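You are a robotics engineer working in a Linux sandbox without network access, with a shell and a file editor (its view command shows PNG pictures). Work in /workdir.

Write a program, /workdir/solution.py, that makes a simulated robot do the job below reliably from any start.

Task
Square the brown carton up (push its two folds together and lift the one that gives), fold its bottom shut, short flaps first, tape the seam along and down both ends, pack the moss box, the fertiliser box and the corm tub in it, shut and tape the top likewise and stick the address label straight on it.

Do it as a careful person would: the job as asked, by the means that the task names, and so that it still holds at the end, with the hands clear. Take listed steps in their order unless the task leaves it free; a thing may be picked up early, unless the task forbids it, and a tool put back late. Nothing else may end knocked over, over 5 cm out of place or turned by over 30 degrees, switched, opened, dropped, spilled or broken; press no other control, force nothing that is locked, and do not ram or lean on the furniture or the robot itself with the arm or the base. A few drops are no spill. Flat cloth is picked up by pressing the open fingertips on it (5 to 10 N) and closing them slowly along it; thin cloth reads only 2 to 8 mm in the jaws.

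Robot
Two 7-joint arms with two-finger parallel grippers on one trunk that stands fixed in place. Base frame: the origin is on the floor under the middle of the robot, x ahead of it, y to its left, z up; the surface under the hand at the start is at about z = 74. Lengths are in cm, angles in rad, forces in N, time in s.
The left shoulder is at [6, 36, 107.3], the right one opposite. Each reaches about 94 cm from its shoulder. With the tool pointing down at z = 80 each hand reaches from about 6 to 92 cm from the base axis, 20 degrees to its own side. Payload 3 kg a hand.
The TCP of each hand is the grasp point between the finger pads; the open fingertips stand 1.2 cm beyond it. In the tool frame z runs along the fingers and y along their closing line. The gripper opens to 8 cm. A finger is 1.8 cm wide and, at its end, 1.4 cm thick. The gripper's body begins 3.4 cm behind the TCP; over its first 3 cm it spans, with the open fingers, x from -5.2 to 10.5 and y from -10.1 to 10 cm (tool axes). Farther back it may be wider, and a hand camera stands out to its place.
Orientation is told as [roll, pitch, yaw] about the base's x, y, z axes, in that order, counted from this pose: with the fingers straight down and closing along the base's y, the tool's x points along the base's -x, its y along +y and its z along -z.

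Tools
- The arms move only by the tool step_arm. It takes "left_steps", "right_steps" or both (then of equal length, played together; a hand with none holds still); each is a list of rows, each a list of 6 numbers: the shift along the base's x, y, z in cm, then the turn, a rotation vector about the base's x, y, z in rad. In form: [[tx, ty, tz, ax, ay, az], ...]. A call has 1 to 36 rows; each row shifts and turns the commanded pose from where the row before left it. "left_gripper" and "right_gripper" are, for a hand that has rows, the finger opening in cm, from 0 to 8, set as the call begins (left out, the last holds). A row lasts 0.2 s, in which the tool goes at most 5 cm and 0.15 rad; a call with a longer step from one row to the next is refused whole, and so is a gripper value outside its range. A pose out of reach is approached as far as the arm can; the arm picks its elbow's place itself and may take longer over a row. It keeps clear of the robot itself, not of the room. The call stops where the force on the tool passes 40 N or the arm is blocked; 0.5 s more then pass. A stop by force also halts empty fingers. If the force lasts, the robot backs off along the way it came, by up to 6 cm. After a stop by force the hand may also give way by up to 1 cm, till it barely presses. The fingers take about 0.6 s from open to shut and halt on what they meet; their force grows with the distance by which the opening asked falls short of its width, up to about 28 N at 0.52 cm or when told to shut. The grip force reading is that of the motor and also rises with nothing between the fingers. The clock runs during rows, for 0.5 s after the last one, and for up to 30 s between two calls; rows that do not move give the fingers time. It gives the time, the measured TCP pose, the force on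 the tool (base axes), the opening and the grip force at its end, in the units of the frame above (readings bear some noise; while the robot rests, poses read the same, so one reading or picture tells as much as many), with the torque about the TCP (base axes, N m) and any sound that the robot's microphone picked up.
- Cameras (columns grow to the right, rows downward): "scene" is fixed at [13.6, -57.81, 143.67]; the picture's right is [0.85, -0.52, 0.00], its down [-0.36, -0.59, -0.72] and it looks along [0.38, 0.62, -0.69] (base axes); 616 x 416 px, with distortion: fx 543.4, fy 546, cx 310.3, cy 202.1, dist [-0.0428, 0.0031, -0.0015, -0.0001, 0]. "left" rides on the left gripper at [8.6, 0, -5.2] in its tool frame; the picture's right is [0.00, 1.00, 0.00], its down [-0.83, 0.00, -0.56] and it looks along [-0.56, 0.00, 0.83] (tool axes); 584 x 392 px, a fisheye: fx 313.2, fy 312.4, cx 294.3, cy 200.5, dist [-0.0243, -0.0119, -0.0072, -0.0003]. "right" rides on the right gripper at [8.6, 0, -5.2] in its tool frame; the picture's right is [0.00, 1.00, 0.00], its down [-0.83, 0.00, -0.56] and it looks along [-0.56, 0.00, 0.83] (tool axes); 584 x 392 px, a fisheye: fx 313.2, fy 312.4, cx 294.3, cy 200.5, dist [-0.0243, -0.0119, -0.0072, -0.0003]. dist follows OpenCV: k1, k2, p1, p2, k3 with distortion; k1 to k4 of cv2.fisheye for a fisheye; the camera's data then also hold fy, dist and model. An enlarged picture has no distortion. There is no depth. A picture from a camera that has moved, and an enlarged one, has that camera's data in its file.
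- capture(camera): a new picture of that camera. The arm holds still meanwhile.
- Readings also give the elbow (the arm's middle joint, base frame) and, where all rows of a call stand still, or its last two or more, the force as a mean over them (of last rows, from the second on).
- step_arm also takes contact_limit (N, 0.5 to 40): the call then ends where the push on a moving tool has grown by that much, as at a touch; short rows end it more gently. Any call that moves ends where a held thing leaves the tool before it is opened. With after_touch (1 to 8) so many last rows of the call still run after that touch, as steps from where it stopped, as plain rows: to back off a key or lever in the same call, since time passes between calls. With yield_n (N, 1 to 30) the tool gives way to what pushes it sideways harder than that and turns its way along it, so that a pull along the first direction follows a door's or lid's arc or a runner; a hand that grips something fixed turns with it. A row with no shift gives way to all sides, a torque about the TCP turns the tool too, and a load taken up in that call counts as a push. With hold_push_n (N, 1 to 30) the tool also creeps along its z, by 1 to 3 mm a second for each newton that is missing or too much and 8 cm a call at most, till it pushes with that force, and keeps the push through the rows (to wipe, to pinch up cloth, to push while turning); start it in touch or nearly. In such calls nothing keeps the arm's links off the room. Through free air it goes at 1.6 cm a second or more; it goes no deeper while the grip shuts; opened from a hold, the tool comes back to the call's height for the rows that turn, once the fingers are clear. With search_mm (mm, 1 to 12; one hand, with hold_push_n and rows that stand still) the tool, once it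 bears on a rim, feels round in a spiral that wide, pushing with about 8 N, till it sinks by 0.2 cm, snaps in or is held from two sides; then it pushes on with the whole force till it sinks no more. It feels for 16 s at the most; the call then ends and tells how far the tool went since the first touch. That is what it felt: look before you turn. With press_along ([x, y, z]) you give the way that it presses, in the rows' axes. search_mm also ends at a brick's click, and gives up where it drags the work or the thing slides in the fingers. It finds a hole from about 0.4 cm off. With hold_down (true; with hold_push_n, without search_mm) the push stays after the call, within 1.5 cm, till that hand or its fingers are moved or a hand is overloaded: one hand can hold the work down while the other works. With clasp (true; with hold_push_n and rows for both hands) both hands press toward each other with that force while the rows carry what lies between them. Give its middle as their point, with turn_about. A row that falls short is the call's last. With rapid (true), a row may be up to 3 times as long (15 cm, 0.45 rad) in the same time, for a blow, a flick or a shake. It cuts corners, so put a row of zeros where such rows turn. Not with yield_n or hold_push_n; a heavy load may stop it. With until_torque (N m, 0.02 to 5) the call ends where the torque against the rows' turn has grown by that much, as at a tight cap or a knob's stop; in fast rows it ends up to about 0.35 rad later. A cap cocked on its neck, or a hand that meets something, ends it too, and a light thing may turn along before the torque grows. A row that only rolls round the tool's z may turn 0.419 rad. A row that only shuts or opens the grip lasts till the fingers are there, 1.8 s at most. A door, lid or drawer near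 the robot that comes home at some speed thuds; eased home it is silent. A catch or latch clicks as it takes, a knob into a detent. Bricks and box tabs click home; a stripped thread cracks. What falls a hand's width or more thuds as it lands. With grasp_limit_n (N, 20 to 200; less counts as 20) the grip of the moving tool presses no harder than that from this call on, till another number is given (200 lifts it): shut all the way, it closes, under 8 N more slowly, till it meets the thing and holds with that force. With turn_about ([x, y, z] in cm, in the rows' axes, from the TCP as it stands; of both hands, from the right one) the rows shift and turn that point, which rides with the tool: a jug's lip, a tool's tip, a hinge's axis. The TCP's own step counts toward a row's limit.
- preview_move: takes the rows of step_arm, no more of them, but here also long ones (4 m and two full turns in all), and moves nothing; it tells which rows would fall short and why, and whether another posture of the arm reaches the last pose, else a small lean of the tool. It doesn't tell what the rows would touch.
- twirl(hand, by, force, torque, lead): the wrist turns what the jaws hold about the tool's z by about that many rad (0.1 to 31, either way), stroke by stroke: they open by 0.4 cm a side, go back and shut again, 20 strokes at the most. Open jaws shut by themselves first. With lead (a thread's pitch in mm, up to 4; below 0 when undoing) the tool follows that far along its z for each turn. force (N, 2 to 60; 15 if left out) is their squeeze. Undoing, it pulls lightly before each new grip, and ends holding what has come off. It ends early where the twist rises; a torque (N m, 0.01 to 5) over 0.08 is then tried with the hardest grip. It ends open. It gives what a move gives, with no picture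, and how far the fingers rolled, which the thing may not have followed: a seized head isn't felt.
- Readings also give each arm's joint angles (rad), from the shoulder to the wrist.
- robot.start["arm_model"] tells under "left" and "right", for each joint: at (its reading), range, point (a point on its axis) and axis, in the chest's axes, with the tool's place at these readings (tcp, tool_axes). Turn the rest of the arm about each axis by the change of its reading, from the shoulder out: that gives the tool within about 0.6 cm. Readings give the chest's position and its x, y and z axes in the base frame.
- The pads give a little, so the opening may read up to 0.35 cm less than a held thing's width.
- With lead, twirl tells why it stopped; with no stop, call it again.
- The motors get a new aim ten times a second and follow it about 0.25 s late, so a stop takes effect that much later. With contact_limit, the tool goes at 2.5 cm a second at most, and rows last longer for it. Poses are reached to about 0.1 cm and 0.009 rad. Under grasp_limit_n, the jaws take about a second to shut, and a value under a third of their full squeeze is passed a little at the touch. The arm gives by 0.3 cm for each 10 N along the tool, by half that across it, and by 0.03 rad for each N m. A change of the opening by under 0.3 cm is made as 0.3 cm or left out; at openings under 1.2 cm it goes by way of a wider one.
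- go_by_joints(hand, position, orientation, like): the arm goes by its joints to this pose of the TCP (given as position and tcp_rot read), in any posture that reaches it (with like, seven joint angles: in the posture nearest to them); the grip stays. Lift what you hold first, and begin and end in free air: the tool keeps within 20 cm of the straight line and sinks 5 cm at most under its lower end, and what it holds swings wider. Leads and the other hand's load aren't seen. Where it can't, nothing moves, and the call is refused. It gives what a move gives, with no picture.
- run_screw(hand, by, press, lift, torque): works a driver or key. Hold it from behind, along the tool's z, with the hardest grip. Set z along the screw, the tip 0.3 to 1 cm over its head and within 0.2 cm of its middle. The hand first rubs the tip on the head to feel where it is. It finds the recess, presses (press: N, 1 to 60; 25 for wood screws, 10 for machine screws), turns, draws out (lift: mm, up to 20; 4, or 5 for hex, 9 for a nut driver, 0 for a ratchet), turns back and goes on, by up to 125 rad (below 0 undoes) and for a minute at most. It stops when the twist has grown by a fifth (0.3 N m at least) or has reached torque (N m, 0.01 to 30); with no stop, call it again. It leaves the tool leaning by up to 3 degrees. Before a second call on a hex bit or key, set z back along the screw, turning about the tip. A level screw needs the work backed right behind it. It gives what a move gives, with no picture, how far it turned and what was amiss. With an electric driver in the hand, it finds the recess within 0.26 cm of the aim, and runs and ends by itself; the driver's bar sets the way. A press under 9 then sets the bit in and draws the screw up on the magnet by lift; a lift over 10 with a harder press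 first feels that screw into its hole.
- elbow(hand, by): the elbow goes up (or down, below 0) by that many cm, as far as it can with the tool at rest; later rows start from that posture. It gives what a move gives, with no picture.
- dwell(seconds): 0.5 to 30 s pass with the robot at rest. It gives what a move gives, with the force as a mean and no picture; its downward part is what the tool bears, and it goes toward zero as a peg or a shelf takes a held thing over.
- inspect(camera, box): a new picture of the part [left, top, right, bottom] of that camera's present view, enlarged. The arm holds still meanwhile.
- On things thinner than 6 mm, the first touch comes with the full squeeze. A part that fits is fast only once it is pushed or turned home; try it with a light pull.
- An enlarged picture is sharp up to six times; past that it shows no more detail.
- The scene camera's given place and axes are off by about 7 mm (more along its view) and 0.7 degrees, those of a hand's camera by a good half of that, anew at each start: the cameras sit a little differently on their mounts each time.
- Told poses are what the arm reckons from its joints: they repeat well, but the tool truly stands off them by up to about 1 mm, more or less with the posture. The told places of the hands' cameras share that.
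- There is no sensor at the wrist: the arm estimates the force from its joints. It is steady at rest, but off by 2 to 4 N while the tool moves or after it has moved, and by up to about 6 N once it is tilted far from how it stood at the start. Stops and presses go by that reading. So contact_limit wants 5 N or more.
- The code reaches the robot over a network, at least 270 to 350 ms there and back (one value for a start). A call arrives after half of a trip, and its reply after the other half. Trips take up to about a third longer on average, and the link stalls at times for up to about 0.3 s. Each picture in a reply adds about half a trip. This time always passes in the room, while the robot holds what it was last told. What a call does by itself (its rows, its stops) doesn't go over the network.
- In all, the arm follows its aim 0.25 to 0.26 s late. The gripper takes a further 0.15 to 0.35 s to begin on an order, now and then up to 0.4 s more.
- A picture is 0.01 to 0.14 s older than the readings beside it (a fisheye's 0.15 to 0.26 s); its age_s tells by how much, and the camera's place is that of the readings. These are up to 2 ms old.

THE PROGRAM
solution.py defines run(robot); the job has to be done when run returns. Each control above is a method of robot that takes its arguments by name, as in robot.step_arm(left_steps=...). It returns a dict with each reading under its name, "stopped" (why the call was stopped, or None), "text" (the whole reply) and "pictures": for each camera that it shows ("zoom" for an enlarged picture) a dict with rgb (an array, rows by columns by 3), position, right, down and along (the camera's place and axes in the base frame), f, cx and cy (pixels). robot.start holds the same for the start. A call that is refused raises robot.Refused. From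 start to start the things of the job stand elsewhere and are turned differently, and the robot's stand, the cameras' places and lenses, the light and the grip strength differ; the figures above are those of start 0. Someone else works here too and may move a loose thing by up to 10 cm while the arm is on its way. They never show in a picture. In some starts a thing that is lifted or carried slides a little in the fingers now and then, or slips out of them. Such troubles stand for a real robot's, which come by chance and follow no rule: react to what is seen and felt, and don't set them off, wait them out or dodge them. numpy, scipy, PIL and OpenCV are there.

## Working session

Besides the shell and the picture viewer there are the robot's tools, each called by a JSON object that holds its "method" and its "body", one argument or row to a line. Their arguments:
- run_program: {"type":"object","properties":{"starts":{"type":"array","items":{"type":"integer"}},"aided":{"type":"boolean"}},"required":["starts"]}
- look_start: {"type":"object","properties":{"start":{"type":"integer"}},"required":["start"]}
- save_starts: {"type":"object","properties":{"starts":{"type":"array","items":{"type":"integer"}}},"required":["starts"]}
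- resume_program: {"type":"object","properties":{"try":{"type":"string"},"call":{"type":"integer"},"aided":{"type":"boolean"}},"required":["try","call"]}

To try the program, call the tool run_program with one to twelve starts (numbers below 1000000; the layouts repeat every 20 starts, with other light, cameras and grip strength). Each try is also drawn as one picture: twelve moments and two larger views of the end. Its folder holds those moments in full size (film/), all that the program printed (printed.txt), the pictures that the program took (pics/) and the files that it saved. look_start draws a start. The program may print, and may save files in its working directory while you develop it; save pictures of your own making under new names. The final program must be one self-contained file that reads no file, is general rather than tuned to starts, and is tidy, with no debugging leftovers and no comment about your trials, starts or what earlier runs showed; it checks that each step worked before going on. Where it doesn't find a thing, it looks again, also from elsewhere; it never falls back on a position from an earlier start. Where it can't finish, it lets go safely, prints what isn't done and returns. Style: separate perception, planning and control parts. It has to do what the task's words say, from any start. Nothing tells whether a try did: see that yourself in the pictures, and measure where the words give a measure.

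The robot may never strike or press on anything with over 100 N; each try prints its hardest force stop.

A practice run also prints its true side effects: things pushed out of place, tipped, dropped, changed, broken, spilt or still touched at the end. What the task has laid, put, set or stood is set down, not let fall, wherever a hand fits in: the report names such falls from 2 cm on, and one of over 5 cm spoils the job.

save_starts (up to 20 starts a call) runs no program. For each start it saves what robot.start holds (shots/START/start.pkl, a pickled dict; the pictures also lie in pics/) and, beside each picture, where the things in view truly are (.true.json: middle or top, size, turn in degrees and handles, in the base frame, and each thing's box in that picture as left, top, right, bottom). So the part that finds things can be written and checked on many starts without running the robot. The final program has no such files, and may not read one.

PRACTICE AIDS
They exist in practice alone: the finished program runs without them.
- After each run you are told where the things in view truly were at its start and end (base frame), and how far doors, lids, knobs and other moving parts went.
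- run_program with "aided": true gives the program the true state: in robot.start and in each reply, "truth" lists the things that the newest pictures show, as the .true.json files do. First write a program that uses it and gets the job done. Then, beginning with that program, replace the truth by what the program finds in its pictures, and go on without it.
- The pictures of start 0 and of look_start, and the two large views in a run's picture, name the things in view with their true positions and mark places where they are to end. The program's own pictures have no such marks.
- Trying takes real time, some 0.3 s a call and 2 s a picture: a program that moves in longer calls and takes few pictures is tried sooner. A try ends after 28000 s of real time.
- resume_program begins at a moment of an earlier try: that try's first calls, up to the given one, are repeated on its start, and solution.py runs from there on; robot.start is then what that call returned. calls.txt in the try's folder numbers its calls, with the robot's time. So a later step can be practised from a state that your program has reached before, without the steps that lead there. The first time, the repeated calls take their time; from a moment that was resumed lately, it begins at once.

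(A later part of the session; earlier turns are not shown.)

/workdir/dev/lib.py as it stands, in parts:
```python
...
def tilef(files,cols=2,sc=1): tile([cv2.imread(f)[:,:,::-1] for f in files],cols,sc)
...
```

{"method": "run_program", "body": {
  "starts": [180,181,182,183,184,185,186,187,188,189]
}}

```text
start 180: the program ran to its end; ended at 1202 s after 507 calls; force stops 0; side effects: none; picture: runs/096_start180/film.png
truly, at the start (base frame, cm): brown carton middle [44.9, -3.1, 74.2], turned -95.0 degrees; moss box middle [38.7, 23.1, 76.0], turned 105.0 degrees; brown carton inside top [41.0, -2.7, 80.8], turned -95.0 degrees; fertiliser box middle [36.7, 14.6, 75.5], turned -27.0 degrees; corm tub middle [47.7, 14.8, 76.6], turned 159.0 degrees; address label middle [57.0, 14.5, 81.5], turned -89.0 degrees; label feeder middle [61.0, 14.6, 77.7], turned -89.0 degrees; carton leaflet middle [81.7, -11.4, 87.3], turned -93.0 degrees; brown carton back top flap middle [51.7, -16.6, 75.0], turned to 0.0 degrees (shut 90.0, open 0.0); brown carton right top flap middle [51.1, -20.1, 74.4], turned to -0.0 degrees (shut 90.0, open 0.0); brown carton front top flap middle [52.8, -3.7, 74.2], turned to 0.0 degrees (shut 90.0, open 0.0); brown carton left top flap middle [52.7, -0.2, 74.8], turned to 0.0 degrees (shut 90.0, open 0.0); brown carton back wall middle [43.9, -16.0, 75.0], turned to 178.0 degrees (shut 90.0, open 0.0); brown carton right wall middle [43.6, -19.5, 74.4], turned to 2.0 degrees (shut 90.0, open 0.0); brown carton left wall middle [45.2, 0.4, 74.8], turned to 2.0 degrees (shut 90.0, open 0.0); green tape gun middle [54.8, -42.3, 76.9], turned -3.0 degrees
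truly, at the end (base frame, cm): brown carton middle [59.0, -14.0, 78.7], turned -101.0 degrees; address label middle [49.2, -12.3, 83.5], turned 170.0 degrees; square post middle [56.7, -59.5, 83.2], turned -90.0 degrees; square post middle [63.3, -59.5, 83.2], turned -90.0 degrees; seedling pot middle [48.0, -59.5, 78.0], turned -170.0 degrees; post holder middle [60.0, -59.5, 75.4], turned -90.0 degrees; green tape gun middle [55.0, -42.3, 76.9], turned -3.0 degrees; seedling pot middle [39.5, -59.5, 78.0], turned 170.0 degrees; lamp bar middle [60.5, -79.0, 74.7], turned -90.0 degrees; lamp leaflet middle [78.9, -79.0, 87.3], turned -90.0 degrees; lamp base middle [49.5, -79.0, 75.9], turned -90.0 degrees; light module middle [34.6, -65.2, 74.9], turned 90.0 degrees; label feeder middle [61.0, 14.6, 77.7], turned -89.0 degrees; brown carton left top flap middle [53.7, -6.1, 82.9], turned to 90.0 degrees (shut 90.0, open 0.0); brown carton left wall middle [54.3, -2.8, 78.7], turned to 89.7 degrees (shut 90.0, open 0.0); pot saucer middle [37.5, -79.0, 75.7], turned -90.0 degrees
truly, parts that move: brown carton back top flap turns from 90 (shut) to 0 (open) degrees: 0 at the start, -97.7 to 90.4 on the way, 90.3 at the end; brown carton right top flap turns from 90 (shut) to 0 (open) degrees: -0 at the start, -0 to 99.1 on the way, 89.9 at the end; brown carton front top flap turns from 90 (shut) to 0 (open) degrees: 0 at the start, -98.8 to 90.4 on the way, 90.2 at the end; brown carton left top flap turns from 90 (shut) to 0 (open) degrees: 0 at the start, -4.4 to 115.4 on the way, 90 at the end; brown carton back wall turns from 90 (shut) to 0 (open) degrees: 178 at the start, 45.2 to 178 on the way, 90.3 at the end; brown carton right wall turns from 90 (shut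) to 0 (open) degrees: 2 at the start, 2 to 134.8 on the way, 89.7 at the end; brown carton left wall turns from 90 (shut) to 0 (open) degrees: 2 at the start, 2 to 134.8 on the way, 89.7 at the end; brown carton right bottom flap turns from 90 (shut) to 0 (open) degrees: -0 at the start, -0 to 134.3 on the way, 89.6 at the end
The job is done.

start 181: the program ran to its end; ended at 1217 s after 513 calls; force stops 0; side effects: none; picture: runs/096_start181/film.png
truly, at the start (base frame, cm): brown carton middle [61.1, -18.2, 74.2], turned -107.0 degrees; moss box middle [57.4, -1.3, 76.0], turned -88.0 degrees; brown carton inside top [57.3, -17.0, 80.8], turned -107.0 degrees; fertiliser box middle [59.2, 9.7, 75.5], turned 144.0 degrees; corm tub middle [46.7, -4.6, 76.6], turned -18.0 degrees; address label middle [70.0, 8.5, 81.5], turned -92.0 degrees; label feeder middle [74.0, 8.4, 77.7], turned -92.0 degrees; brown carton back bottom flap middle [49.7, -28.2, 75.0], turned to 0.0 degrees (shut 90.0, open 0.0); brown carton right bottom flap middle [49.0, -31.7, 74.4], turned to -0.0 degrees (shut 90.0, open 0.0); brown carton back wall middle [57.2, -30.6, 75.0], turned to 178.0 degrees (shut 90.0, open 0.0); brown carton right wall middle [56.1, -33.9, 74.4], turned to 2.0 degrees (shut 90.0, open 0.0); brown carton front bottom flap middle [53.5, -15.8, 74.2], turned to 0.0 degrees (shut 90.0, open 0.0); brown carton left bottom flap middle [55.0, -12.6, 74.8], turned to 0.0 degrees (shut 90.0, open 0.0); brown carton back top flap middle [64.7, -32.9, 75.0], turned to 0.0 degrees (shut 90.0, open 0.0); brown carton right top flap middle [63.3, -36.1, 74.4], turned to -0.0 degrees (shut 90.0, open 0.0); brown carton left wall middle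 [62.1, -14.8, 74.8], turned to 2.0 degrees (shut 90.0, open 0.0)
truly, at the end (base frame, cm): brown carton middle [59.3, -18.4, 78.7], turned -102.0 degrees; address label middle [49.9, -16.8, 83.5], turned 168.0 degrees; square post middle [66.7, -69.5, 83.2], turned -90.0 degrees; green tape gun middle [60.7, -52.7, 76.9], turned -8.0 degrees; square post middle [73.3, -69.5, 83.2], turned -90.0 degrees; seedling pot middle [58.0, -69.5, 78.0], turned -170.0 degrees; seedling pot middle [49.5, -69.5, 78.0], turned 170.0 degrees; post holder middle [70.0, -69.5, 75.4], turned -90.0 degrees; light module middle [44.6, -75.2, 74.9], turned 90.0 degrees; brown carton right top flap middle [51.2, -23.9, 82.9], turned to 90.0 degrees (shut 90.0, open 0.0); brown carton right wall middle [50.6, -27.2, 78.7], turned to 88.0 degrees (shut 90.0, open 0.0); brown carton left top flap middle [54.3, -10.5, 82.9], turned to 90.0 degrees (shut 90.0, open 0.0); brown carton left wall middle [54.9, -7.3, 78.7], turned to 88.0 degrees (shut 90.0, open 0.0); brown carton back top flap middle [49.4, -16.7, 83.3], turned to 90.3 degrees (shut 90.0, open 0.0)
truly, parts that move: brown carton back bottom flap turns from 90 (shut) to 0 (open) degrees: 0 at the start, -0.9 to 90.4 on the way, 90 at the end; brown carton right bottom flap turns from 90 (shut) to 0 (open) degrees: -0 at the start, -0 to 134 on the way, 89.6 at the end; brown carton back wall turns from 90 (shut) to 0 (open) degrees: 178 at the start, 45 to 178 on the way, 92 at the end; brown carton right wall turns from 90 (shut) to 0 (open) degrees: 2 at the start, 2 to 135 on the way, 88 at the end; brown carton front bottom flap turns from 90 (shut) to 0 (open) degrees: 0 at the start, -0.2 to 90.4 on the way, 90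 at the end; brown carton left bottom flap turns from 90 (shut) to 0 (open) degrees: 0 at the start, -4.5 to 134.1 on the way, 89.6 at the end; brown carton back top flap turns from 90 (shut) to 0 (open) degrees: 0 at the start, -99.1 to 90.4 on the way, 90.3 at the end; brown carton right top flap turns from 90 (shut) to 0 (open) degrees: -0 at the start, -0 to 99.1 on the way, 90 at the end
The job is done.

start 182: the program ran to its end; ended at 1408 s after 578 calls; force stops 0; side effects: none; picture: runs/096_start182/film.png
truly, at the start (base frame, cm): brown carton middle [36.2, -9.3, 74.2], turned -55.0 degrees; moss box middle [33.6, 20.3, 76.0], turned 119.0 degrees; brown carton inside top [32.9, -11.6, 80.8], turned -55.0 degrees; fertiliser box middle [39.5, 9.3, 75.5], turned -134.0 degrees; corm tub middle [29.9, 9.4, 76.6], turned -113.0 degrees; address label middle [49.5, 16.5, 81.5], turned -100.0 degrees; label feeder middle [53.5, 15.8, 77.7], turned -100.0 degrees; brown carton back top flap middle [50.0, -15.5, 75.0], turned to 0.0 degrees (shut 90.0, open 0.0); brown carton back wall middle [43.6, -20.0, 75.0], turned to 178.0 degrees (shut 90.0, open 0.0); carton leaflet middle [76.4, -2.9, 87.3], turned -95.0 degrees; brown carton back bottom flap middle [37.1, -24.5, 75.0], turned to 0.0 degrees (shut 90.0, open 0.0); green tape gun middle [44.8, -42.8, 76.9], turned -15.0 degrees; brown carton front top flap middle [42.6, -4.8, 74.2], turned to 0.0 degrees (shut 90.0, open 0.0); brown carton left top flap middle [40.3, -2.2, 74.8], turned to 0.0 degrees (shut 90.0, open 0.0); brown carton left wall middle [34.2, -6.5, 74.8], turned to 2.0 degrees (shut 90.0, open 0.0); brown carton front bottom flap middle [29.7, -13.8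, 74.2], turned to 0.0 degrees (shut 90.0, open 0.0)
truly, at the end (base frame, cm): brown carton middle [55.8, -13.1, 78.7], turned -101.0 degrees; address label middle [46.1, -11.6, 83.5], turned 170.0 degrees; square post middle [58.3, -59.5, 83.2], turned -90.0 degrees; square post middle [51.7, -59.5, 83.2], turned -90.0 degrees; post holder middle [55.0, -59.5, 75.4], turned -90.0 degrees; seedling pot middle [43.0, -59.5, 78.0], turned -170.0 degrees; green tape gun middle [44.7, -42.9, 76.9], turned -15.0 degrees; lamp leaflet middle [73.9, -79.0, 87.3], turned -90.0 degrees; label feeder middle [53.5, 15.8, 77.7], turned -100.0 degrees; seedling pot middle [34.5, -59.5, 78.0], turned 170.0 degrees; lamp bar middle [55.5, -79.0, 74.7], turned -90.0 degrees; brown carton left top flap middle [50.5, -5.3, 82.9], turned to 89.9 degrees (shut 90.0, open 0.0); lamp base middle [44.5, -79.0, 75.9], turned -90.0 degrees; brown carton left wall middle [51.1, -2.0, 78.7], turned to 88.5 degrees (shut 90.0, open 0.0); light module middle [29.6, -65.2, 74.9], turned 90.0 degrees; brown carton back top flap middle [45.9, -11.5, 83.3], turned to 90.3 degrees (shut 90.0, open 0.0)
truly, parts that move: brown carton back top flap turns from 90 (shut) to 0 (open) degrees: 0 at the start, -99 to 90.4 on the way, 90.3 at the end; brown carton back wall turns from 90 (shut) to 0 (open) degrees: 178 at the start, 45.1 to 178 on the way, 91.5 at the end; brown carton back bottom flap turns from 90 (shut) to 0 (open) degrees: 0 at the start, -0.2 to 90.4 on the way, 90 at the end; brown carton front top flap turns from 90 (shut) to 0 (open) degrees: 0 at the start, -100 to 90.4 on the way, 90.2 at the end; brown carton left top flap turns from 90 (shut) to 0 (open) degrees: 0 at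 the start, -4.4 to 115 on the way, 89.9 at the end; brown carton left wall turns from 90 (shut) to 0 (open) degrees: 2 at the start, 2 to 134.9 on the way, 88.5 at the end; brown carton front bottom flap turns from 90 (shut) to 0 (open) degrees: 0 at the start, -0.2 to 90.4 on the way, 90 at the end; brown carton right top flap turns from 90 (shut) to 0 (open) degrees: -0 at the start, -0 to 99.2 on the way, 89.9 at the end
Trouble while trying to make room: a move was stopped: stopped in row 3 (left hand): the held thing left the tool; the commanded pose is now the measured one.
Trouble while trying to tape the top: a move was stopped: stopped (right hand): the held thing left the tool; the commanded pose is now the measured one.
The job is done.

start 183: the program ran to its end; ended at 1216 s after 498 calls; force stops 0; side effects: none; picture: runs/096_start183/film.png
truly, at the start (base frame, cm): brown carton middle [64.2, -15.1, 74.2], turned -110.0 degrees; moss box middle [44.6, 11.0, 76.0], turned 62.0 degrees; brown carton inside top [60.5, -13.7, 80.8], turned -110.0 degrees; fertiliser box middle [57.2, 11.2, 75.5], turned -34.0 degrees; corm tub middle [51.7, 1.5, 76.6], turned 150.0 degrees; address label middle [67.3, 5.3, 81.5], turned -93.0 degrees; brown carton back bottom flap middle [52.3, -24.6, 75.0], turned to 0.0 degrees (shut 90.0, open 0.0); brown carton back wall middle [59.7, -27.3, 75.0], turned to 178.0 degrees (shut 90.0, open 0.0); brown carton front bottom flap middle [56.8, -12.4, 74.2], turned to 0.0 degrees (shut 90.0, open 0.0); brown carton back top flap middle [67.1, -30.0, 75.0], turned to 0.0 degrees (shut 90.0, open 0.0); brown carton left bottom flap middle [58.4, -9.2, 74.8], turned to 0.0 degrees (shut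 90.0, open 0.0); brown carton left wall middle [65.4, -11.8, 74.8], turned to 2.0 degrees (shut 90.0, open 0.0); green tape gun middle [60.5, -46.5, 76.9], turned 7.0 degrees; brown carton front top flap middle [71.6, -17.8, 74.2], turned to 0.0 degrees (shut 90.0, open 0.0); brown carton left top flap middle [72.5, -14.4, 74.8], turned to 0.0 degrees (shut 90.0, open 0.0); label feeder middle [71.3, 5.1, 77.7], turned -93.0 degrees
truly, at the end (base frame, cm): brown carton middle [58.9, -18.0, 78.7], turned -103.0 degrees; address label middle [49.1, -16.3, 83.5], turned 168.0 degrees; square post middle [66.7, -69.5, 83.2], turned -90.0 degrees; square post middle [73.3, -69.5, 83.2], turned -90.0 degrees; seedling pot middle [58.0, -69.5, 78.0], turned -170.0 degrees; green tape gun middle [60.6, -46.4, 76.9], turned 7.0 degrees; seedling pot middle [49.5, -69.5, 78.0], turned 170.0 degrees; post holder middle [70.0, -69.5, 75.4], turned -90.0 degrees; light module middle [44.6, -75.2, 74.9], turned 90.0 degrees; brown carton right top flap middle [50.7, -23.5, 82.9], turned to 89.9 degrees (shut 90.0, open 0.0); brown carton left top flap middle [53.9, -10.1, 82.9], turned to 89.9 degrees (shut 90.0, open 0.0); brown carton right wall middle [50.1, -26.8, 78.7], turned to 87.9 degrees (shut 90.0, open 0.0); brown carton left wall middle [54.5, -6.9, 78.7], turned to 87.9 degrees (shut 90.0, open 0.0); brown carton back top flap middle [49.0, -16.3, 83.3], turned to 90.3 degrees (shut 90.0, open 0.0)
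truly, parts that move: brown carton back bottom flap turns from 90 (shut) to 0 (open) degrees: 0 at the start, -0.5 to 90.4 on the way, 90 at the end; brown carton back wall turns from 90 (shut) to 0 (open) degrees: 178 at the start, 45 to 178 on the way, 92.1 at the end; brown carton front bottom flap turns from 90 (shut) to 0 (open) degrees: 0 at the start, 0 to 90.4 on the way, 90 at the end; brown carton back top flap turns from 90 (shut) to 0 (open) degrees: 0 at the start, -97.6 to 90.4 on the way, 90.3 at the end; brown carton left bottom flap turns from 90 (shut) to 0 (open) degrees: 0 at the start, -4.4 to 134 on the way, 89.6 at the end; brown carton left wall turns from 90 (shut) to 0 (open) degrees: 2 at the start, 2 to 135 on the way, 87.9 at the end; brown carton front top flap turns from 90 (shut) to 0 (open) degrees: 0 at the start, -99.4 to 90.4 on the way, 90.2 at the end; brown carton left top flap turns from 90 (shut) to 0 (open) degrees: 0 at the start, -4.4 to 114 on the way, 89.9 at the end
The job is done.

start 184: the program ran to its end; ended at 1350 s after 557 calls; force stops 0; side effects: none; picture: runs/096_start184/film.png
truly, at the start (base frame, cm): brown carton middle [46.9, -16.6, 74.2], turned -93.0 degrees; moss box middle [41.5, 11.4, 76.0], turned -105.0 degrees; brown carton inside top [43.0, -16.3, 80.8], turned -93.0 degrees; fertiliser box middle [43.0, 2.5, 75.5], turned -102.0 degrees; corm tub middle [34.5, -0.7, 76.6], turned 114.0 degrees; address label middle [54.9, 8.0, 81.5], turned -92.0 degrees; label feeder middle [58.9, 7.9, 77.7], turned -92.0 degrees; brown carton back wall middle [46.1, -29.5, 75.0], turned to 178.0 degrees (shut 90.0, open 0.0); brown carton right wall middle [45.9, -33.0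, 74.4], turned to 2.0 degrees (shut 90.0, open 0.0); brown carton back bottom flap middle [38.2, -29.0, 75.0], turned to 0.0 degrees (shut 90.0, open 0.0); brown carton right bottom flap middle [38.4, -32.6, 74.4], turned to -0.0 degrees (shut 90.0, open 0.0); brown carton back top flap middle [54.0, -30.0, 75.0], turned to 0.0 degrees (shut 90.0, open 0.0); green tape gun middle [49.6, -46.5, 76.9], turned 4.0 degrees; brown carton front bottom flap middle [39.0, -16.1, 74.2], turned to 0.0 degrees (shut 90.0, open 0.0); brown carton front top flap middle [54.8, -17.0, 74.2], turned to 0.0 degrees (shut 90.0, open 0.0); brown carton left wall middle [47.1, -13.0, 74.8], turned to 2.0 degrees (shut 90.0, open 0.0)
truly, at the end (base frame, cm): brown carton middle [58.6, -17.9, 78.7], turned -101.0 degrees; address label middle [48.7, -16.2, 83.5], turned 168.0 degrees; square post middle [56.7, -69.5, 83.2], turned -90.0 degrees; square post middle [63.3, -69.5, 83.2], turned -90.0 degrees; green tape gun middle [49.9, -46.4, 76.9], turned 4.0 degrees; seedling pot middle [48.0, -69.5, 78.0], turned -170.0 degrees; post holder middle [60.0, -69.5, 75.4], turned -90.0 degrees; seedling pot middle [39.5, -69.5, 78.0], turned 170.0 degrees; label feeder middle [58.9, 7.9, 77.7], turned -92.0 degrees; brown carton left top flap middle [53.5, -10.0, 82.9], turned to 90.0 degrees (shut 90.0, open 0.0); brown carton right top flap middle [50.7, -23.4, 82.9], turned to 90.0 degrees (shut 90.0, open 0.0); brown carton right wall middle [50.0, -26.7, 78.7], turned to 89.1 degrees (shut 90.0, open 0.0); light module middle [34.6, -75.2, 74.9], turned 90.0 degrees; brown carton left wall middle [54.1, -6.7, 78.7], turned to 89.1 degrees (shut 90.0, open 0.0); brown carton back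 top flap middle [48.8, -16.1, 83.3], turned to 90.3 degrees (shut 90.0, open 0.0)
truly, parts that move: brown carton back wall turns from 90 (shut) to 0 (open) degrees: 178 at the start, 45.1 to 178 on the way, 90.9 at the end; brown carton right wall turns from 90 (shut) to 0 (open) degrees: 2 at the start, 2 to 134.9 on the way, 89.1 at the end; brown carton back bottom flap turns from 90 (shut) to 0 (open) degrees: 0 at the start, -0.4 to 90.4 on the way, 90 at the end; brown carton right bottom flap turns from 90 (shut) to 0 (open) degrees: -0 at the start, -0 to 134.3 on the way, 89.6 at the end; brown carton back top flap turns from 90 (shut) to 0 (open) degrees: 0 at the start, -98.3 to 90.5 on the way, 90.3 at the end; brown carton front bottom flap turns from 90 (shut) to 0 (open) degrees: 0 at the start, 0 to 90.4 on the way, 90 at the end; brown carton front top flap turns from 90 (shut) to 0 (open) degrees: 0 at the start, -99.5 to 90.4 on the way, 90.2 at the end; brown carton left wall turns from 90 (shut) to 0 (open) degrees: 2 at the start, 2 to 134.9 on the way, 89.1 at the end
The job is done.

start 185: the program ran to its end; ended at 1286 s after 565 calls; force stops 0; side effects: none; picture: runs/096_start185/film.png
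truly, at the start (base frame, cm): brown carton middle [43.9, -5.8, 74.2], turned -106.0 degrees; moss box middle [47.5, 16.4, 76.0], turned -98.0 degrees; brown carton inside top [40.1, -4.6, 80.8], turned -106.0 degrees; fertiliser box middle [36.7, 20.2, 75.5], turned -136.0 degrees; corm tub middle [35.1, 11.2, 76.6], turned -95.0 degrees; address label middle [57.0, 16.6, 81.5], turned -90.0 degrees; brown carton back top flap middle [47.8, -20.4, 75.0], turned to 0.0 degrees (shut 90.0, open 0.0); brown carton right top flap middle [46.4, -23.7, 74.4], turned to -0.0 degrees (shut 90.0, open 0.0); brown carton back wall middle [40.2, -18.2, 75.0], turned to 178.0 degrees (shut 90.0, open 0.0); green tape gun middle [49.9, -36.3, 76.9], turned 3.0 degrees; brown carton right wall middle [39.2, -21.6, 74.4], turned to 2.0 degrees (shut 90.0, open 0.0); brown carton front top flap middle [51.5, -8.0, 74.2], turned to 0.0 degrees (shut 90.0, open 0.0); brown carton left top flap middle [52.1, -4.5, 74.8], turned to 0.0 degrees (shut 90.0, open 0.0); label feeder middle [61.0, 16.6, 77.7], turned -90.0 degrees; brown carton back bottom flap middle [32.7, -16.0, 75.0], turned to 0.0 degrees (shut 90.0, open 0.0); brown carton left wall middle [44.9, -2.4, 74.8], turned to 2.0 degrees (shut 90.0, open 0.0)
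truly, at the end (base frame, cm): brown carton middle [41.8, -8.8, 85.1], turned -96.0 degrees; moss box middle [47.5, 16.4, 76.0], turned -98.0 degrees; brown carton inside top [48.4, -9.5, 89.1], turned -96.0 degrees; fertiliser box middle [36.7, 20.2, 75.5], turned -136.0 degrees; corm tub middle [67.9, 6.8, 76.6], turned -125.0 degrees; address label middle [57.0, 16.6, 81.5], turned -90.0 degrees; square post middle [56.7, -59.5, 83.2], turned -90.0 degrees; square post middle [63.3, -59.5, 83.2], turned -90.0 degrees; seedling pot middle [48.0, -59.5, 78.0], turned -170.0 degrees; post holder middle [60.0, -59.5, 75.4], turned -90.0 degrees; seedling pot middle [39.5, -59.5, 78.0], turned 170.0 degrees; brown carton left bottom flap middle [49.1, -2.7, 89.3], turned to 89.6 degrees (shut 90.0, open 0.0); brown carton left wall middle [49.5, 0.6, 85.1], turned to 89.4 degrees (shut 90.0, open 0.0); green tape gun middle [50.2, -36.2, 76.9], turned 3.0 degrees; lamp bar middle [60.5, -79.0, 74.7], turned -90.0 degrees; lamp leaflet middle [78.9, -79.0, 87.3], turned -90.0 degrees
truly, parts that move: brown carton back top flap turns from 90 (shut) to 0 (open) degrees: 0 at the start, -1.1 to 2.2 on the way, -0.3 at the end; brown carton right top flap turns from 90 (shut) to 0 (open) degrees: -0 at the start, -0 to -0 on the way, 0 at the end; brown carton back wall turns from 90 (shut) to 0 (open) degrees: 178 at the start, 45 to 178 on the way, 90.6 at the end; brown carton right wall turns from 90 (shut) to 0 (open) degrees: 2 at the start, 2 to 135 on the way, 89.4 at the end; brown carton front top flap turns from 90 (shut) to 0 (open) degrees: 0 at the start, 0 to 16.5 on the way, 7.3 at the end; brown carton left top flap turns from 90 (shut) to 0 (open)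 degrees: 0 at the start, 0 to 0 on the way, 0 at the end; brown carton back bottom flap turns from 90 (shut) to 0 (open) degrees: 0 at the start, -0.6 to 90.4 on the way, 90 at the end; brown carton left wall turns from 90 (shut) to 0 (open) degrees: 2 at the start, 2 to 135 on the way, 89.4 at the end
Trouble while trying to tape the bottom: the tape does not stick to the carton.
Trouble while trying to tape the bottom: the tape gun has slipped in the jaws.
Trouble while trying to tape the bottom: the tape does not stick to the carton.
Trouble while trying to tape the bottom: the tape does not stick to the carton.
Trouble while trying to tape the bottom: the tape does not stick to the carton.
Trouble while trying to tape the bottom: the tape does not stick to the carton.
Not done: tape the bottom; lay the carton down; stand it upright; spread the top's long flaps; pack the moss box; pack the fertiliser box; pack the corm tub; fold the top's short flaps; fold the top's long flaps; tape the top; stick the label on.

start 186: the program ran to its end; ended at 1247 s after 510 calls; force stops 0; side effects: none; picture: runs/096_start186/film.png
truly, at the start (base frame, cm): brown carton middle [42.4, -9.9, 74.2], turned -106.0 degrees; moss box middle [34.3, 8.1, 76.0], turned 59.0 degrees; brown carton inside top [38.6, -8.8, 80.8], turned -106.0 degrees; fertiliser box middle [36.2, 17.6, 75.5], turned 103.0 degrees; corm tub middle [47.9, 5.8, 76.6], turned -69.0 degrees; address label middle [56.6, 8.3, 81.5], turned -100.0 degrees; label feeder middle [60.5, 7.6, 77.7], turned -100.0 degrees; brown carton back top flap middle [46.5, -24.5, 75.0], turned to 0.0 degrees (shut 90.0, open 0.0); brown carton right top flap middle [45.2, -27.8, 74.4],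 turned to -0.0 degrees (shut 90.0, open 0.0); brown carton front top flap middle [50.0, -12.0, 74.2], turned to 0.0 degrees (shut 90.0, open 0.0); brown carton back wall middle [38.9, -22.4, 75.0], turned to 178.0 degrees (shut 90.0, open 0.0); brown carton left top flap middle [50.6, -8.5, 74.8], turned to 0.0 degrees (shut 90.0, open 0.0); brown carton right wall middle [38.0, -25.8, 74.4], turned to 2.0 degrees (shut 90.0, open 0.0); green tape gun middle [49.0, -45.1, 76.9], turned 5.0 degrees; brown carton left wall middle [43.4, -6.5, 74.8], turned to 2.0 degrees (shut 90.0, open 0.0); carton leaflet middle [82.4, -12.1, 87.3], turned -100.0 degrees
truly, at the end (base frame, cm): brown carton middle [57.5, -17.1, 78.7], turned -102.0 degrees; address label middle [48.1, -15.5, 83.5], turned 168.0 degrees; square post middle [56.7, -64.5, 83.2], turned -90.0 degrees; square post middle [63.3, -64.5, 83.2], turned -90.0 degrees; seedling pot middle [48.0, -64.5, 78.0], turned -170.0 degrees; post holder middle [60.0, -64.5, 75.4], turned -90.0 degrees; green tape gun middle [49.1, -45.1, 76.9], turned 5.0 degrees; seedling pot middle [39.5, -64.5, 78.0], turned 170.0 degrees; light module middle [34.6, -70.2, 74.9], turned 90.0 degrees; brown carton left top flap middle [52.4, -9.2, 82.9], turned to 89.9 degrees (shut 90.0, open 0.0); label feeder middle [60.4, 7.6, 77.7], turned -100.0 degrees; lamp bar middle [60.5, -84.0, 74.7], turned -90.0 degrees; lamp leaflet middle [78.9, -84.0, 87.3], turned -90.0 degrees; lamp base middle [49.5, -84.0, 75.9], turned -90.0 degrees; brown carton left wall middle [53.1, -5.9, 78.7], turned to 88.3 degrees (shut 90.0, open 0.0); brown carton right top flap middle [49.3, -22.6, 82.9], turned to 89.9 degrees (shut 90.0, open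 0.0)
truly, parts that move: brown carton back top flap turns from 90 (shut) to 0 (open) degrees: 0 at the start, -99 to 90.4 on the way, 90.3 at the end; brown carton right top flap turns from 90 (shut) to 0 (open) degrees: -0 at the start, -0 to 99.1 on the way, 89.9 at the end; brown carton front top flap turns from 90 (shut) to 0 (open) degrees: 0 at the start, -99.5 to 90.4 on the way, 90.2 at the end; brown carton back wall turns from 90 (shut) to 0 (open) degrees: 178 at the start, 45.3 to 178 on the way, 91.7 at the end; brown carton left top flap turns from 90 (shut) to 0 (open) degrees: 0 at the start, -4.7 to 115.4 on the way, 89.9 at the end; brown carton right wall turns from 90 (shut) to 0 (open) degrees: 2 at the start, 2 to 134.7 on the way, 88.3 at the end; brown carton left wall turns from 90 (shut) to 0 (open) degrees: 2 at the start, 2 to 134.7 on the way, 88.3 at the end; brown carton right bottom flap turns from 90 (shut) to 0 (open) degrees: -0 at the start, -0 to 133.8 on the way, 89.6 at the end
The job is done.

start 187: the program ran to its end; ended at 1439 s after 616 calls; force stops 0; side effects: none; picture: runs/096_start187/film.png
truly, at the start (base frame, cm): brown carton middle [55.2, -8.5, 74.2], turned -73.0 degrees; moss box middle [51.0, 20.8, 76.0], turned -87.0 degrees; brown carton inside top [51.4, -9.7, 80.8], turned -73.0 degrees; fertiliser box middle [61.6, 10.1, 75.5], turned -97.0 degrees; corm tub middle [54.1, 10.5, 76.6], turned 101.0 degrees; address label middle [67.7, 13.8, 81.5], turned -92.0 degrees; brown carton back wall middle [59.0, -20.9, 75.0], turned to 178.0 degrees (shut 90.0, open 0.0); brown carton back bottom flap middle [51.5, -23.3, 75.0], turned to 0.0 degrees (shut 90.0, open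 0.0); brown carton back top flap middle [66.6, -18.6, 75.0], turned to 0.0 degrees (shut 90.0, open 0.0); brown carton front bottom flap middle [47.6, -10.9, 74.2], turned to 0.0 degrees (shut 90.0, open 0.0); brown carton left wall middle [54.1, -5.2, 74.8], turned to 2.0 degrees (shut 90.0, open 0.0); brown carton left bottom flap middle [47.0, -7.4, 74.8], turned to 0.0 degrees (shut 90.0, open 0.0); brown carton front top flap middle [62.7, -6.2, 74.2], turned to 0.0 degrees (shut 90.0, open 0.0); label feeder middle [71.7, 13.6, 77.7], turned -92.0 degrees; brown carton left top flap middle [61.3, -3.0, 74.8], turned to 0.0 degrees (shut 90.0, open 0.0); green tape gun middle [64.8, -40.6, 76.9], turned -14.0 degrees
truly, at the end (base frame, cm): brown carton middle [60.5, -13.6, 78.7], turned -102.0 degrees; address label middle [50.9, -11.8, 83.5], turned 168.0 degrees; square post middle [71.7, -59.5, 83.2], turned -90.0 degrees; seedling pot middle [54.5, -59.5, 78.0], turned 170.0 degrees; seedling pot middle [63.0, -59.5, 78.0], turned -170.0 degrees; square post middle [78.3, -59.5, 83.2], turned -90.0 degrees; light module middle [49.6, -65.2, 74.9], turned 90.0 degrees; green tape gun middle [65.0, -40.6, 76.9], turned -14.0 degrees; post holder middle [75.0, -59.5, 75.4], turned -90.0 degrees; pot saucer middle [52.5, -79.0, 75.7], turned -90.0 degrees; lamp base middle [64.5, -79.0, 75.9], turned -90.0 degrees; brown carton left top flap middle [55.4, -5.7, 82.9], turned to 89.9 degrees (shut 90.0, open 0.0); lamp bar middle [75.5, -79.0, 74.7], turned -90.0 degrees; brown carton left wall middle [56.0, -2.4, 78.7], turned to 88.6 degrees (shut 90.0, open 0.0)
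truly, parts that move: brown carton back wall turns from 90 (shut) to 0 (open) degrees: 178 at the start, 45.3 to 178 on the way, 91.4 at the end; brown carton back bottom flap turns from 90 (shut) to 0 (open) degrees: 0 at the start, -1.9 to 90.4 on the way, 90 at the end; brown carton back top flap turns from 90 (shut) to 0 (open) degrees: 0 at the start, -98.9 to 90.4 on the way, 90.3 at the end; brown carton front bottom flap turns from 90 (shut) to 0 (open) degrees: 0 at the start, -0.2 to 90.4 on the way, 90 at the end; brown carton left wall turns from 90 (shut) to 0 (open) degrees: 2 at the start, 2 to 134.7 on the way, 88.6 at the end; brown carton left bottom flap turns from 90 (shut) to 0 (open) degrees: 0 at the start, -4.5 to 134.1 on the way, 89.6 at the end; brown carton front top flap turns from 90 (shut) to 0 (open) degrees: 0 at the start, -99.9 to 90.4 on the way, 90.2 at the end; brown carton left top flap turns from 90 (shut) to 0 (open) degrees: 0 at the start, -4.5 to 113.9 on the way, 89.9 at the end
Trouble while trying to pack the corm tub: the corm tub is not seen in the carton.
Trouble while trying to pack the corm tub: the corm tub was not found.
Trouble while trying to pack the corm tub: the corm tub was not found.
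The job is done.

start 188: the program ran to its end; ended at 1260 s after 518 calls; force stops 0; side effects: none; picture: runs/096_start188/film.png
truly, at the start (base frame, cm): brown carton middle [38.4, -1.8, 74.2], turned -97.0 degrees; moss box middle [41.9, 27.0, 76.0], turned 51.0 degrees; brown carton inside top [34.4, -1.3, 80.8], turned -97.0 degrees; fertiliser box middle [46.9, 14.4, 75.5], turned 150.0 degrees; corm tub middle [34.7, 15.5, 76.6], turned -114.0 degrees; address label middle [56.6, 24.0, 81.5], turned -94.0 degrees; brown carton front top flap middle [46.2, -2.8, 74.2], turned to 0.0 degrees (shut 90.0, open 0.0); brown carton back top flap middle [44.6, -15.7, 75.0], turned to 0.0 degrees (shut 90.0, open 0.0); brown carton left top flap middle [46.2, 0.7, 74.8], turned to 0.0 degrees (shut 90.0, open 0.0); label feeder middle [60.6, 23.7, 77.7], turned -94.0 degrees; brown carton right top flap middle [43.7, -19.1, 74.4], turned to -0.0 degrees (shut 90.0, open 0.0); brown carton left wall middle [38.8, 1.7, 74.8], turned to 2.0 degrees (shut 90.0, open 0.0); brown carton back wall middle [36.7, -14.7, 75.0], turned to 178.0 degrees (shut 90.0, open 0.0); brown carton right wall middle [36.3, -18.2, 74.4], turned to 2.0 degrees (shut 90.0, open 0.0); brown carton left bottom flap middle [31.4, 2.6, 74.8], turned to 0.0 degrees (shut 90.0, open 0.0); brown carton front bottom flap middle [30.5, -0.8, 74.2], turned to 0.0 degrees (shut 90.0, open 0.0)
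truly, at the end (base frame, cm): brown carton middle [57.9, -9.4, 78.7], turned -100.0 degrees; address label middle [48.1, -8.0, 83.5], turned 170.0 degrees; square post middle [56.7, -54.5, 83.2], turned -90.0 degrees; square post middle [63.3, -54.5, 83.2], turned -90.0 degrees; seedling pot middle [48.0, -54.5, 78.0], turned -170.0 degrees; post holder middle [60.0, -54.5, 75.4], turned -90.0 degrees; seedling pot middle [39.5, -54.5, 78.0], turned 170.0 degrees; green tape gun middle [48.9, -37.7, 76.9], turned -14.0 degrees; lamp bar middle [60.5, -74.0, 74.7], turned -90.0 degrees; lamp leaflet middle [78.9, -74.0, 87.3], turned -90.0 degrees; lamp base middle [49.5, -74.0, 75.9], turned -90.0 degrees; light module middle [34.6, -60.2, 74.9], turned 90.0 degrees; label feeder middle [60.6, 23.7, 77.7], turned -94.0 degrees; pot saucer middle [37.5, -74.0, 75.7], turned -90.0 degrees; brown carton left top flap middle [52.5, -1.4, 82.9], turned to 89.9 degrees (shut 90.0, open 0.0); brown carton left wall middle [53.1, 1.8, 78.7], turned to 89.7 degrees (shut 90.0, open 0.0)
truly, parts that move: brown carton front top flap turns from 90 (shut) to 0 (open) degrees: 0 at the start, -101.4 to 90.4 on the way, 90.2 at the end; brown carton back top flap turns from 90 (shut) to 0 (open) degrees: 0 at the start, -99.4 to 90.4 on the way, 90.3 at the end; brown carton left top flap turns from 90 (shut) to 0 (open) degrees: 0 at the start, -4.4 to 115.4 on the way, 89.9 at the end; brown carton right top flap turns from 90 (shut) to 0 (open) degrees: -0 at the start, -0 to 99.2 on the way, 89.9 at the end; brown carton left wall turns from 90 (shut) to 0 (open) degrees: 2 at the start, 2 to 134.9 on the way, 89.7 at the end; brown carton back wall turns from 90 (shut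) to 0 (open) degrees: 178 at the start, 45.1 to 178 on the way, 90.3 at the end; brown carton right wall turns from 90 (shut) to 0 (open) degrees: 2 at the start, 2 to 134.9 on the way, 89.7 at the end; brown carton left bottom flap turns from 90 (shut) to 0 (open) degrees: 0 at the start, -4.5 to 134 on the way, 89.6 at the end
The job is done.

start 189: the program ran to its end; ended at 1314 s after 563 calls; force stops 0; side effects: none; picture: runs/096_start189/film.png
truly, at the start (base frame, cm): brown carton middle [51.9, -22.1, 74.2], turned -58.0 degrees; moss box middle [47.4, 4.2, 76.0], turned 81.0 degrees; brown carton inside top [48.6, -24.2, 80.8], turned -58.0 degrees; fertiliser box middle [57.8, -1.6, 75.5], turned 92.0 degrees; corm tub middle [44.3, -5.1, 76.6], turned -100.0 degrees; address label middle [66.8, 1.7, 81.5], turned -83.0 degrees; brown carton back bottom flap middle [52.2, -37.3, 75.0], turned to 0.0 degrees (shut 90.0, open 0.0); brown carton right bottom flap middle [54.4, -40.0, 74.4], turned to -0.0 degrees (shut 90.0, open 0.0); brown carton back wall middle [58.9, -33.1, 75.0], turned to 178.0 degrees (shut 90.0, open 0.0); green tape gun middle [59.2, -52.4, 76.9], turned -5.0 degrees; brown carton front bottom flap middle [45.3, -26.3, 74.2], turned to 0.0 degrees (shut 90.0, open 0.0); brown carton left bottom flap middle [43.7, -23.1, 74.8], turned to 0.0 degrees (shut 90.0, open 0.0); label feeder middle [70.7, 2.2, 77.7], turned -83.0 degrees; brown carton back top flap middle [65.5, -28.9, 75.0], turned to 0.0 degrees (shut 90.0, open 0.0); brown carton left wall middle [50.1, -19.1, 74.8], turned to 2.0 degrees (shut 90.0, open 0.0); brown carton front top flap middle [58.6, -17.9, 74.2], turned to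 0.0 degrees (shut 90.0, open 0.0)
truly, at the end (base frame, cm): brown carton middle [59.0, -20.2, 78.7], turned -103.0 degrees; address label middle [49.3, -18.7, 83.5], turned 168.0 degrees; green tape gun middle [59.7, -52.5, 76.9], turned -5.0 degrees; square post middle [66.7, -74.5, 83.2], turned -90.0 degrees; square post middle [73.3, -74.5, 83.2], turned -90.0 degrees; seedling pot middle [58.0, -74.5, 78.0], turned -170.0 degrees; seedling pot middle [49.5, -74.5, 78.0], turned 170.0 degrees; post holder middle [70.0, -74.5, 75.4], turned -90.0 degrees; brown carton right top flap middle [50.8, -25.6, 82.9], turned to 89.9 degrees (shut 90.0, open 0.0); brown carton right wall middle [50.2, -28.8, 78.7], turned to 88.1 degrees (shut 90.0, open 0.0); light module middle [44.6, -80.2, 74.9], turned 90.0 degrees; brown carton left top flap middle [54.0, -12.2, 82.9], turned to 89.9 degrees (shut 90.0, open 0.0); brown carton left wall middle [54.7, -9.0, 78.7], turned to 88.1 degrees (shut 90.0, open 0.0); brown carton back top flap middle [49.1, -18.4, 83.3], turned to 90.3 degrees (shut 90.0, open 0.0)
truly, parts that move: brown carton back bottom flap turns from 90 (shut) to 0 (open) degrees: 0 at the start, -0.5 to 90.4 on the way, 90 at the end; brown carton right bottom flap turns from 90 (shut) to 0 (open) degrees: -0 at the start, -0 to 133.9 on the way, 89.6 at the end; brown carton back wall turns from 90 (shut) to 0 (open) degrees: 178 at the start, 45.2 to 178 on the way, 91.9 at the end; brown carton front bottom flap turns from 90 (shut) to 0 (open) degrees: 0 at the start, 0 to 90.4 on the way, 90 at the end; brown carton left bottom flap turns from 90 (shut) to 0 (open) degrees: 0 at the start, -4.4 to 134.4 on the way, 89.6 at the end; brown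 carton back top flap turns from 90 (shut) to 0 (open) degrees: 0 at the start, -96.3 to 90.4 on the way, 90.3 at the end; brown carton left wall turns from 90 (shut) to 0 (open) degrees: 2 at the start, 2 to 134.8 on the way, 88.1 at the end; brown carton front top flap turns from 90 (shut) to 0 (open) degrees: 0 at the start, -98.4 to 90.4 on the way, 90.2 at the end
The job is done.
```

View /workdir/runs/096_start185/film.png

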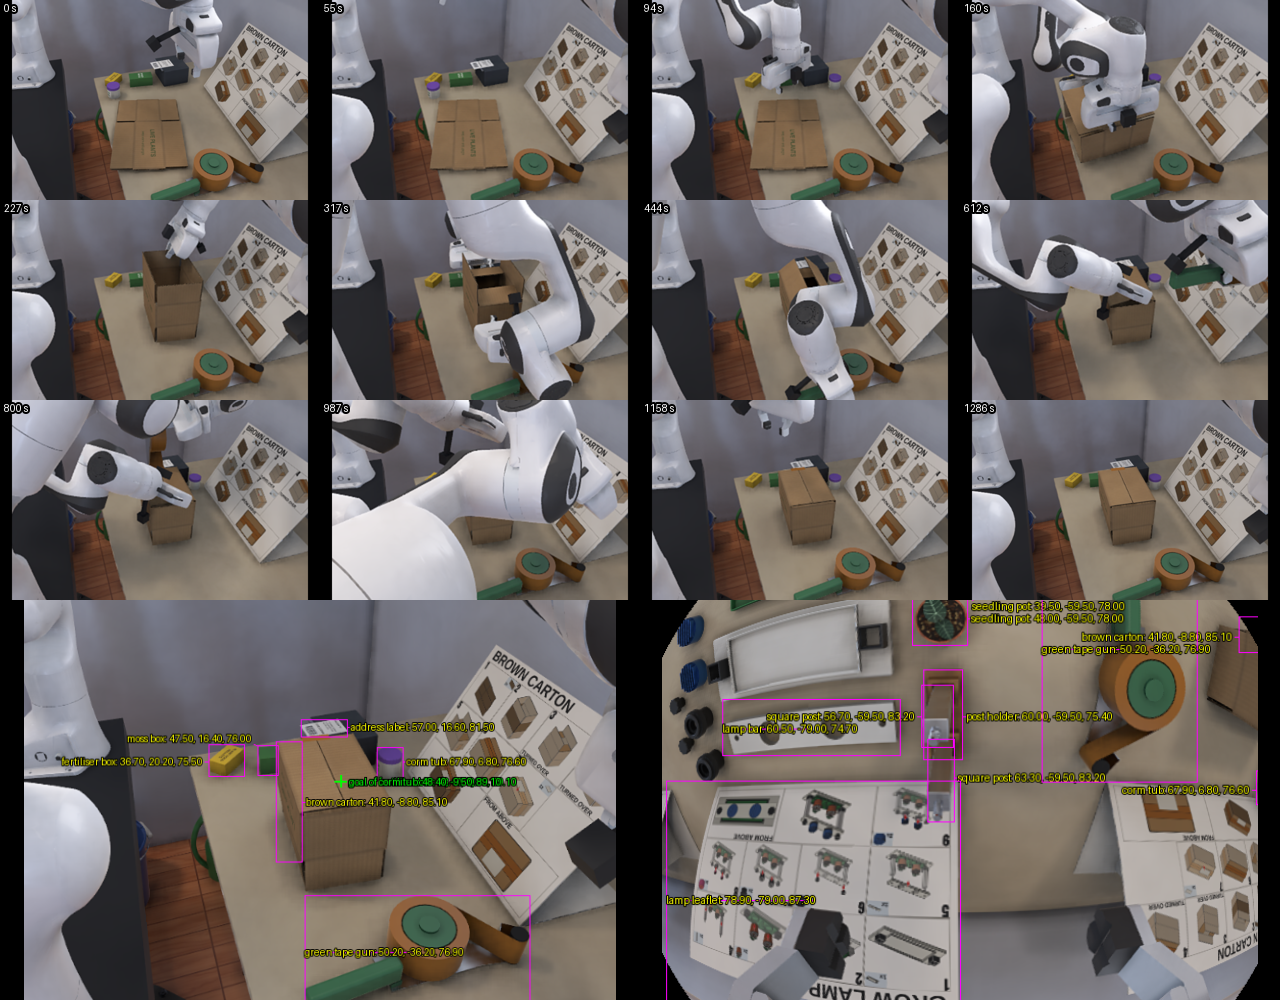

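```bash
cd /workdir; ls runs/096_start185 runs/096_start185/film; ls runs/096_start185/pics | grep png | tr '\n' ' '; echo; ls runs/096_start187/pics | grep png | tr '\n' ' '; echo; sed -n 200,215p runs/096_start185/calls.txt | cut -c1-200; sed -n 170,225p src/32_strokes.py
```

```text
runs/096_start185:
calls.txt
film
film.png
pics
printed.txt
solution.py

runs/096_start185/film:
00_0s.png
01_55s.png
02_94s.png
03_160s.png
04_227s.png
05_317s.png
06_444s.png
07_612s.png
08_800s.png
09_987s.png
10_1158s.png
11_1286s.png
000_left.png 000_right.png 000_scene.png 004_left.png 006_left.png 009_left.png 011_left.png 014_left.png 016_right.png 018_right.png 021_right.png 023_right.png 026_right.png 030_left.png 046_left.png 050_right.png 055_left.png 056_right.png 068_left.png 071_right.png 076_left.png 077_right.png 106_left.png 108_left.png 113_right.png 115_right.png 133_left.png 135_left.png 139_right.png 141_right.png 157_left.png 159_left.png 163_right.png 165_right.png 180_left.png 182_left.png 185_right.png 187_right.png 211_left.png 213_left.png 217_right.png 219_right.png 222_right.png 224_right.png 279_left.png 281_left.png 284_right.png 286_right.png 290_right.png 293_right.png 355_left.png 357_left.png 361_right.png 363_right.png 368_right.png 372_right.png 424_left.png 426_left.png 429_right.png 431_right.png 436_right.png 438_right.png 492_left.png 494_left.png 497_right.png 499_right.png 504_right.png 506_right.png 558_left.png 560_left.png 563_right.png 566_right.png 571_right.png 573_right.png 
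000_left.png 000_right.png 000_scene.png 003_left.png 006_left.png 009_left.png 011_left.png 014_left.png 016_right.png 018_right.png 021_right.png 023_right.png 026_right.png 030_left.png 038_left.png 057_left.png 074_left.png 078_right.png 083_left.png 084_right.png 095_left.png 099_right.png 104_left.png 105_right.png 131_left.png 133_left.png 137_right.png 139_right.png 155_left.png 157_left.png 161_right.png 163_right.png 179_left.png 181_left.png 185_right.png 187_right.png 203_left.png 205_left.png 208_right.png 210_right.png 235_left.png 237_left.png 240_right.png 243_right.png 247_right.png 249_right.png 308_left.png 310_left.png 313_right.png 315_right.png 332_left.png 334_left.png 337_right.png 340_right.png 355_left.png 357_left.png 360_right.png 362_right.png 375_left.png 377_left.png 380_right.png 382_right.png 385_left.png 401_left.png 404_left.png 421_left.png 424_left.png 441_left.png 445_left.png 449_left.png 451_left.png 454_right.png 456_right.png 461_left.png 465_left.png 467_left.png 469_left.png 471_left.png 473_left.png 475_left.png 478_left.png 480_left.png 483_right.png 485_right.png 491_left.png 494_left.png 496_left.png 498_left.png 500_left.png 502_left.png 504_left.png 507_left.png 509_left.png 512_right.png 514_right.png 520_left.png 524_left.png 535_left.png 537_left.png 541_right.png 543_right.png 563_left.png 565_left.png 568_right.png 570_right.png 573_right.png 575_right.png 624_left.png 626_left.png 629_right.png 631_right.png 634_left.png 665_left.png 667_left.png 670_right.png 673_right.png 
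200 465.3 s step_arm
201 467.8 s step_arm
202 470.7 s go_by_joints
203 472.5 s go_by_joints
204 474.3 s step_arm
205 475.3 s step_arm
206 479.1 s step_arm
207 480.3 s step_arm
208 481.7 s step_arm
209 486.0 s step_arm
210 487.4 s step_arm
211 488.9 s step_arm
212 494.2 s step_arm
213 495.6 s step_arm
214 497.3 s step_arm
215 500.9 s step_arm
def holder_change(carton):
    """The left hand's way from the seam to where it waits for the gun to pass."""
    return [seam_holder(carton, 3, 5, -2, 20), seam_holder(carton, 4, 2, -6, 10), end_holder(carton, 4, -8)]


# The gun is gripped next to its roll, with the hand tilted so that the handle rests against the camera.
GUN_GRIP, GUN_TILT, GUN_WIDTH = vec(-4.2, -1.72, 0.0), 17.0, 2.2
GUN_AXES = np.column_stack([(-cos(GUN_TILT), 0, sin(GUN_TILT)), Y, (-sin(GUN_TILT), 0, -cos(GUN_TILT))])
ROLLER = GUN_AXES @ vec(18.35, -3.28, 0.0)
GUN_BALLS = placed(np.array(
    row_of_balls((-14, -1.7, 0), (-3, -1.7, 0), 1.6, 6) + row_of_balls((14.2, -5, -1.7), (14.2, -5, 1.7), 1.3, 3)
    + row_of_balls((-2, -2, -1.3), (12, -3.5, -1.3), 1.6, 7)
    + [np.r_[point, 2.9] for point in disc(vec(*Gun.HUB, 0), 3)[::3]]), (-GUN_AXES @ GUN_GRIP, GUN_AXES))

# The roller's way as (along, height over the top, the gun's lean): up the left wall, along, down the right.
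TAPE_START = [(-13.5, 4, 16), (-13.3, -3.8, 13), (-12.3, -3.8, 10)]
TAPE_UP = [(-10.5, -3.8, 10), (-10.5, -1.2, 10)]
TAPE_CORNER = [(-10.5, 0, 10), (-10.7, 0.5, 10), (-10.5, 1.0, 10), (-9.3, 1.0, 8), (-8, 0.8, 8)]
TAPE_ALONG = [(-5.5, 0.8, 8), (8.5, 0.8, 10)]
# Past the right corner the roller only grazes the carton; pressed there, it would jam and prise the jaws open.
TAPE_OVER = [(10.3 + radius * sin(turn), radius * cos(turn) - 0.05, 10 + turn / 2)
             for turn, radius in ((0, 0.9), (22, 0.9), (45, 1.0), (68, 1.15), (90, 1.25))]
TAPE_DOWN = [(11.45, -1.3, 62), (10.75, -1.8, 68), (10.7, -4.6, 70)]
TAPE_CUT = [(11.35, -4.6, lean) for lean in (55, 45, 38, 33, 29, 25)]
TAPE_AWAY = [(13, -4.6, 25), (16, -3, 25), (17, 6, 25)]


def gun_grip(gun, height=0.0):
    return gun.at(*GUN_GRIP[:2], 76.9 + height), yawed(gun.yaw) @ GUN_AXES.T


def gun_drag(gun, height, yaw):
    """The fingertips so far above the gun's hub; yaw is the heading of the line between them."""
    return leaning(gun.at(*Gun.HUB, 79.4 + height), heading(yaw + 90), 0)


def gun_waiting(gun):
    """The held gun over the table, high and far enough out for the left arm to pass in front of the robot."""
    return gun_grip(replace(gun, x=62.0, yaw=0.0), 32)


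def tape_poses(carton, stations, longer=0.0):
    """Tool poses for the roller's stations; the roller stands so much farther from the jaws than usual."""
    poses = []
    for along, height, lean in stations:
        nose = -cos(lean) * Z - sin(lean) * carton.along
        roll = sin(lean) * Z - cos(lean) * carton.along
        tool = np.column_stack([nose, roll, np.cross(nose, roll)]) @ GUN_AXES.T
        poses.append((seam_point(carton, along, height) - tool @ ROLLER - longer * nose, tool))
    return poses


# Where along the carton each of the goods goes; those at the same place are piled up.
PACKING = {"moss box": 4.0, "fertiliser box": 4.0, "corm tub": -4.0}
```

```bash
cd /workdir; python3 - <<'E'
exec(open('/workdir/dev/lib.py').read())
d='runs/096_start185/pics/'
tilef([d+x+'.png' for x in '211_left 213_left 224_right 279_left 281_left 293_right 355_left 357_left 372_right 558_left 560_left 573_right'.split()],3,0.8)
import shutil; shutil.copy('/tmp/a.png','/tmp/b.png')
d='runs/096_start187/pics/'
tilef([d+x+'.png' for x in '441_left 445_left 449_left 461_left 465_left 467_left 491_left 494_left 496_left 520_left 524_left 535_left'.split()],3,0.7)
E
```

```text
(no output)
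```

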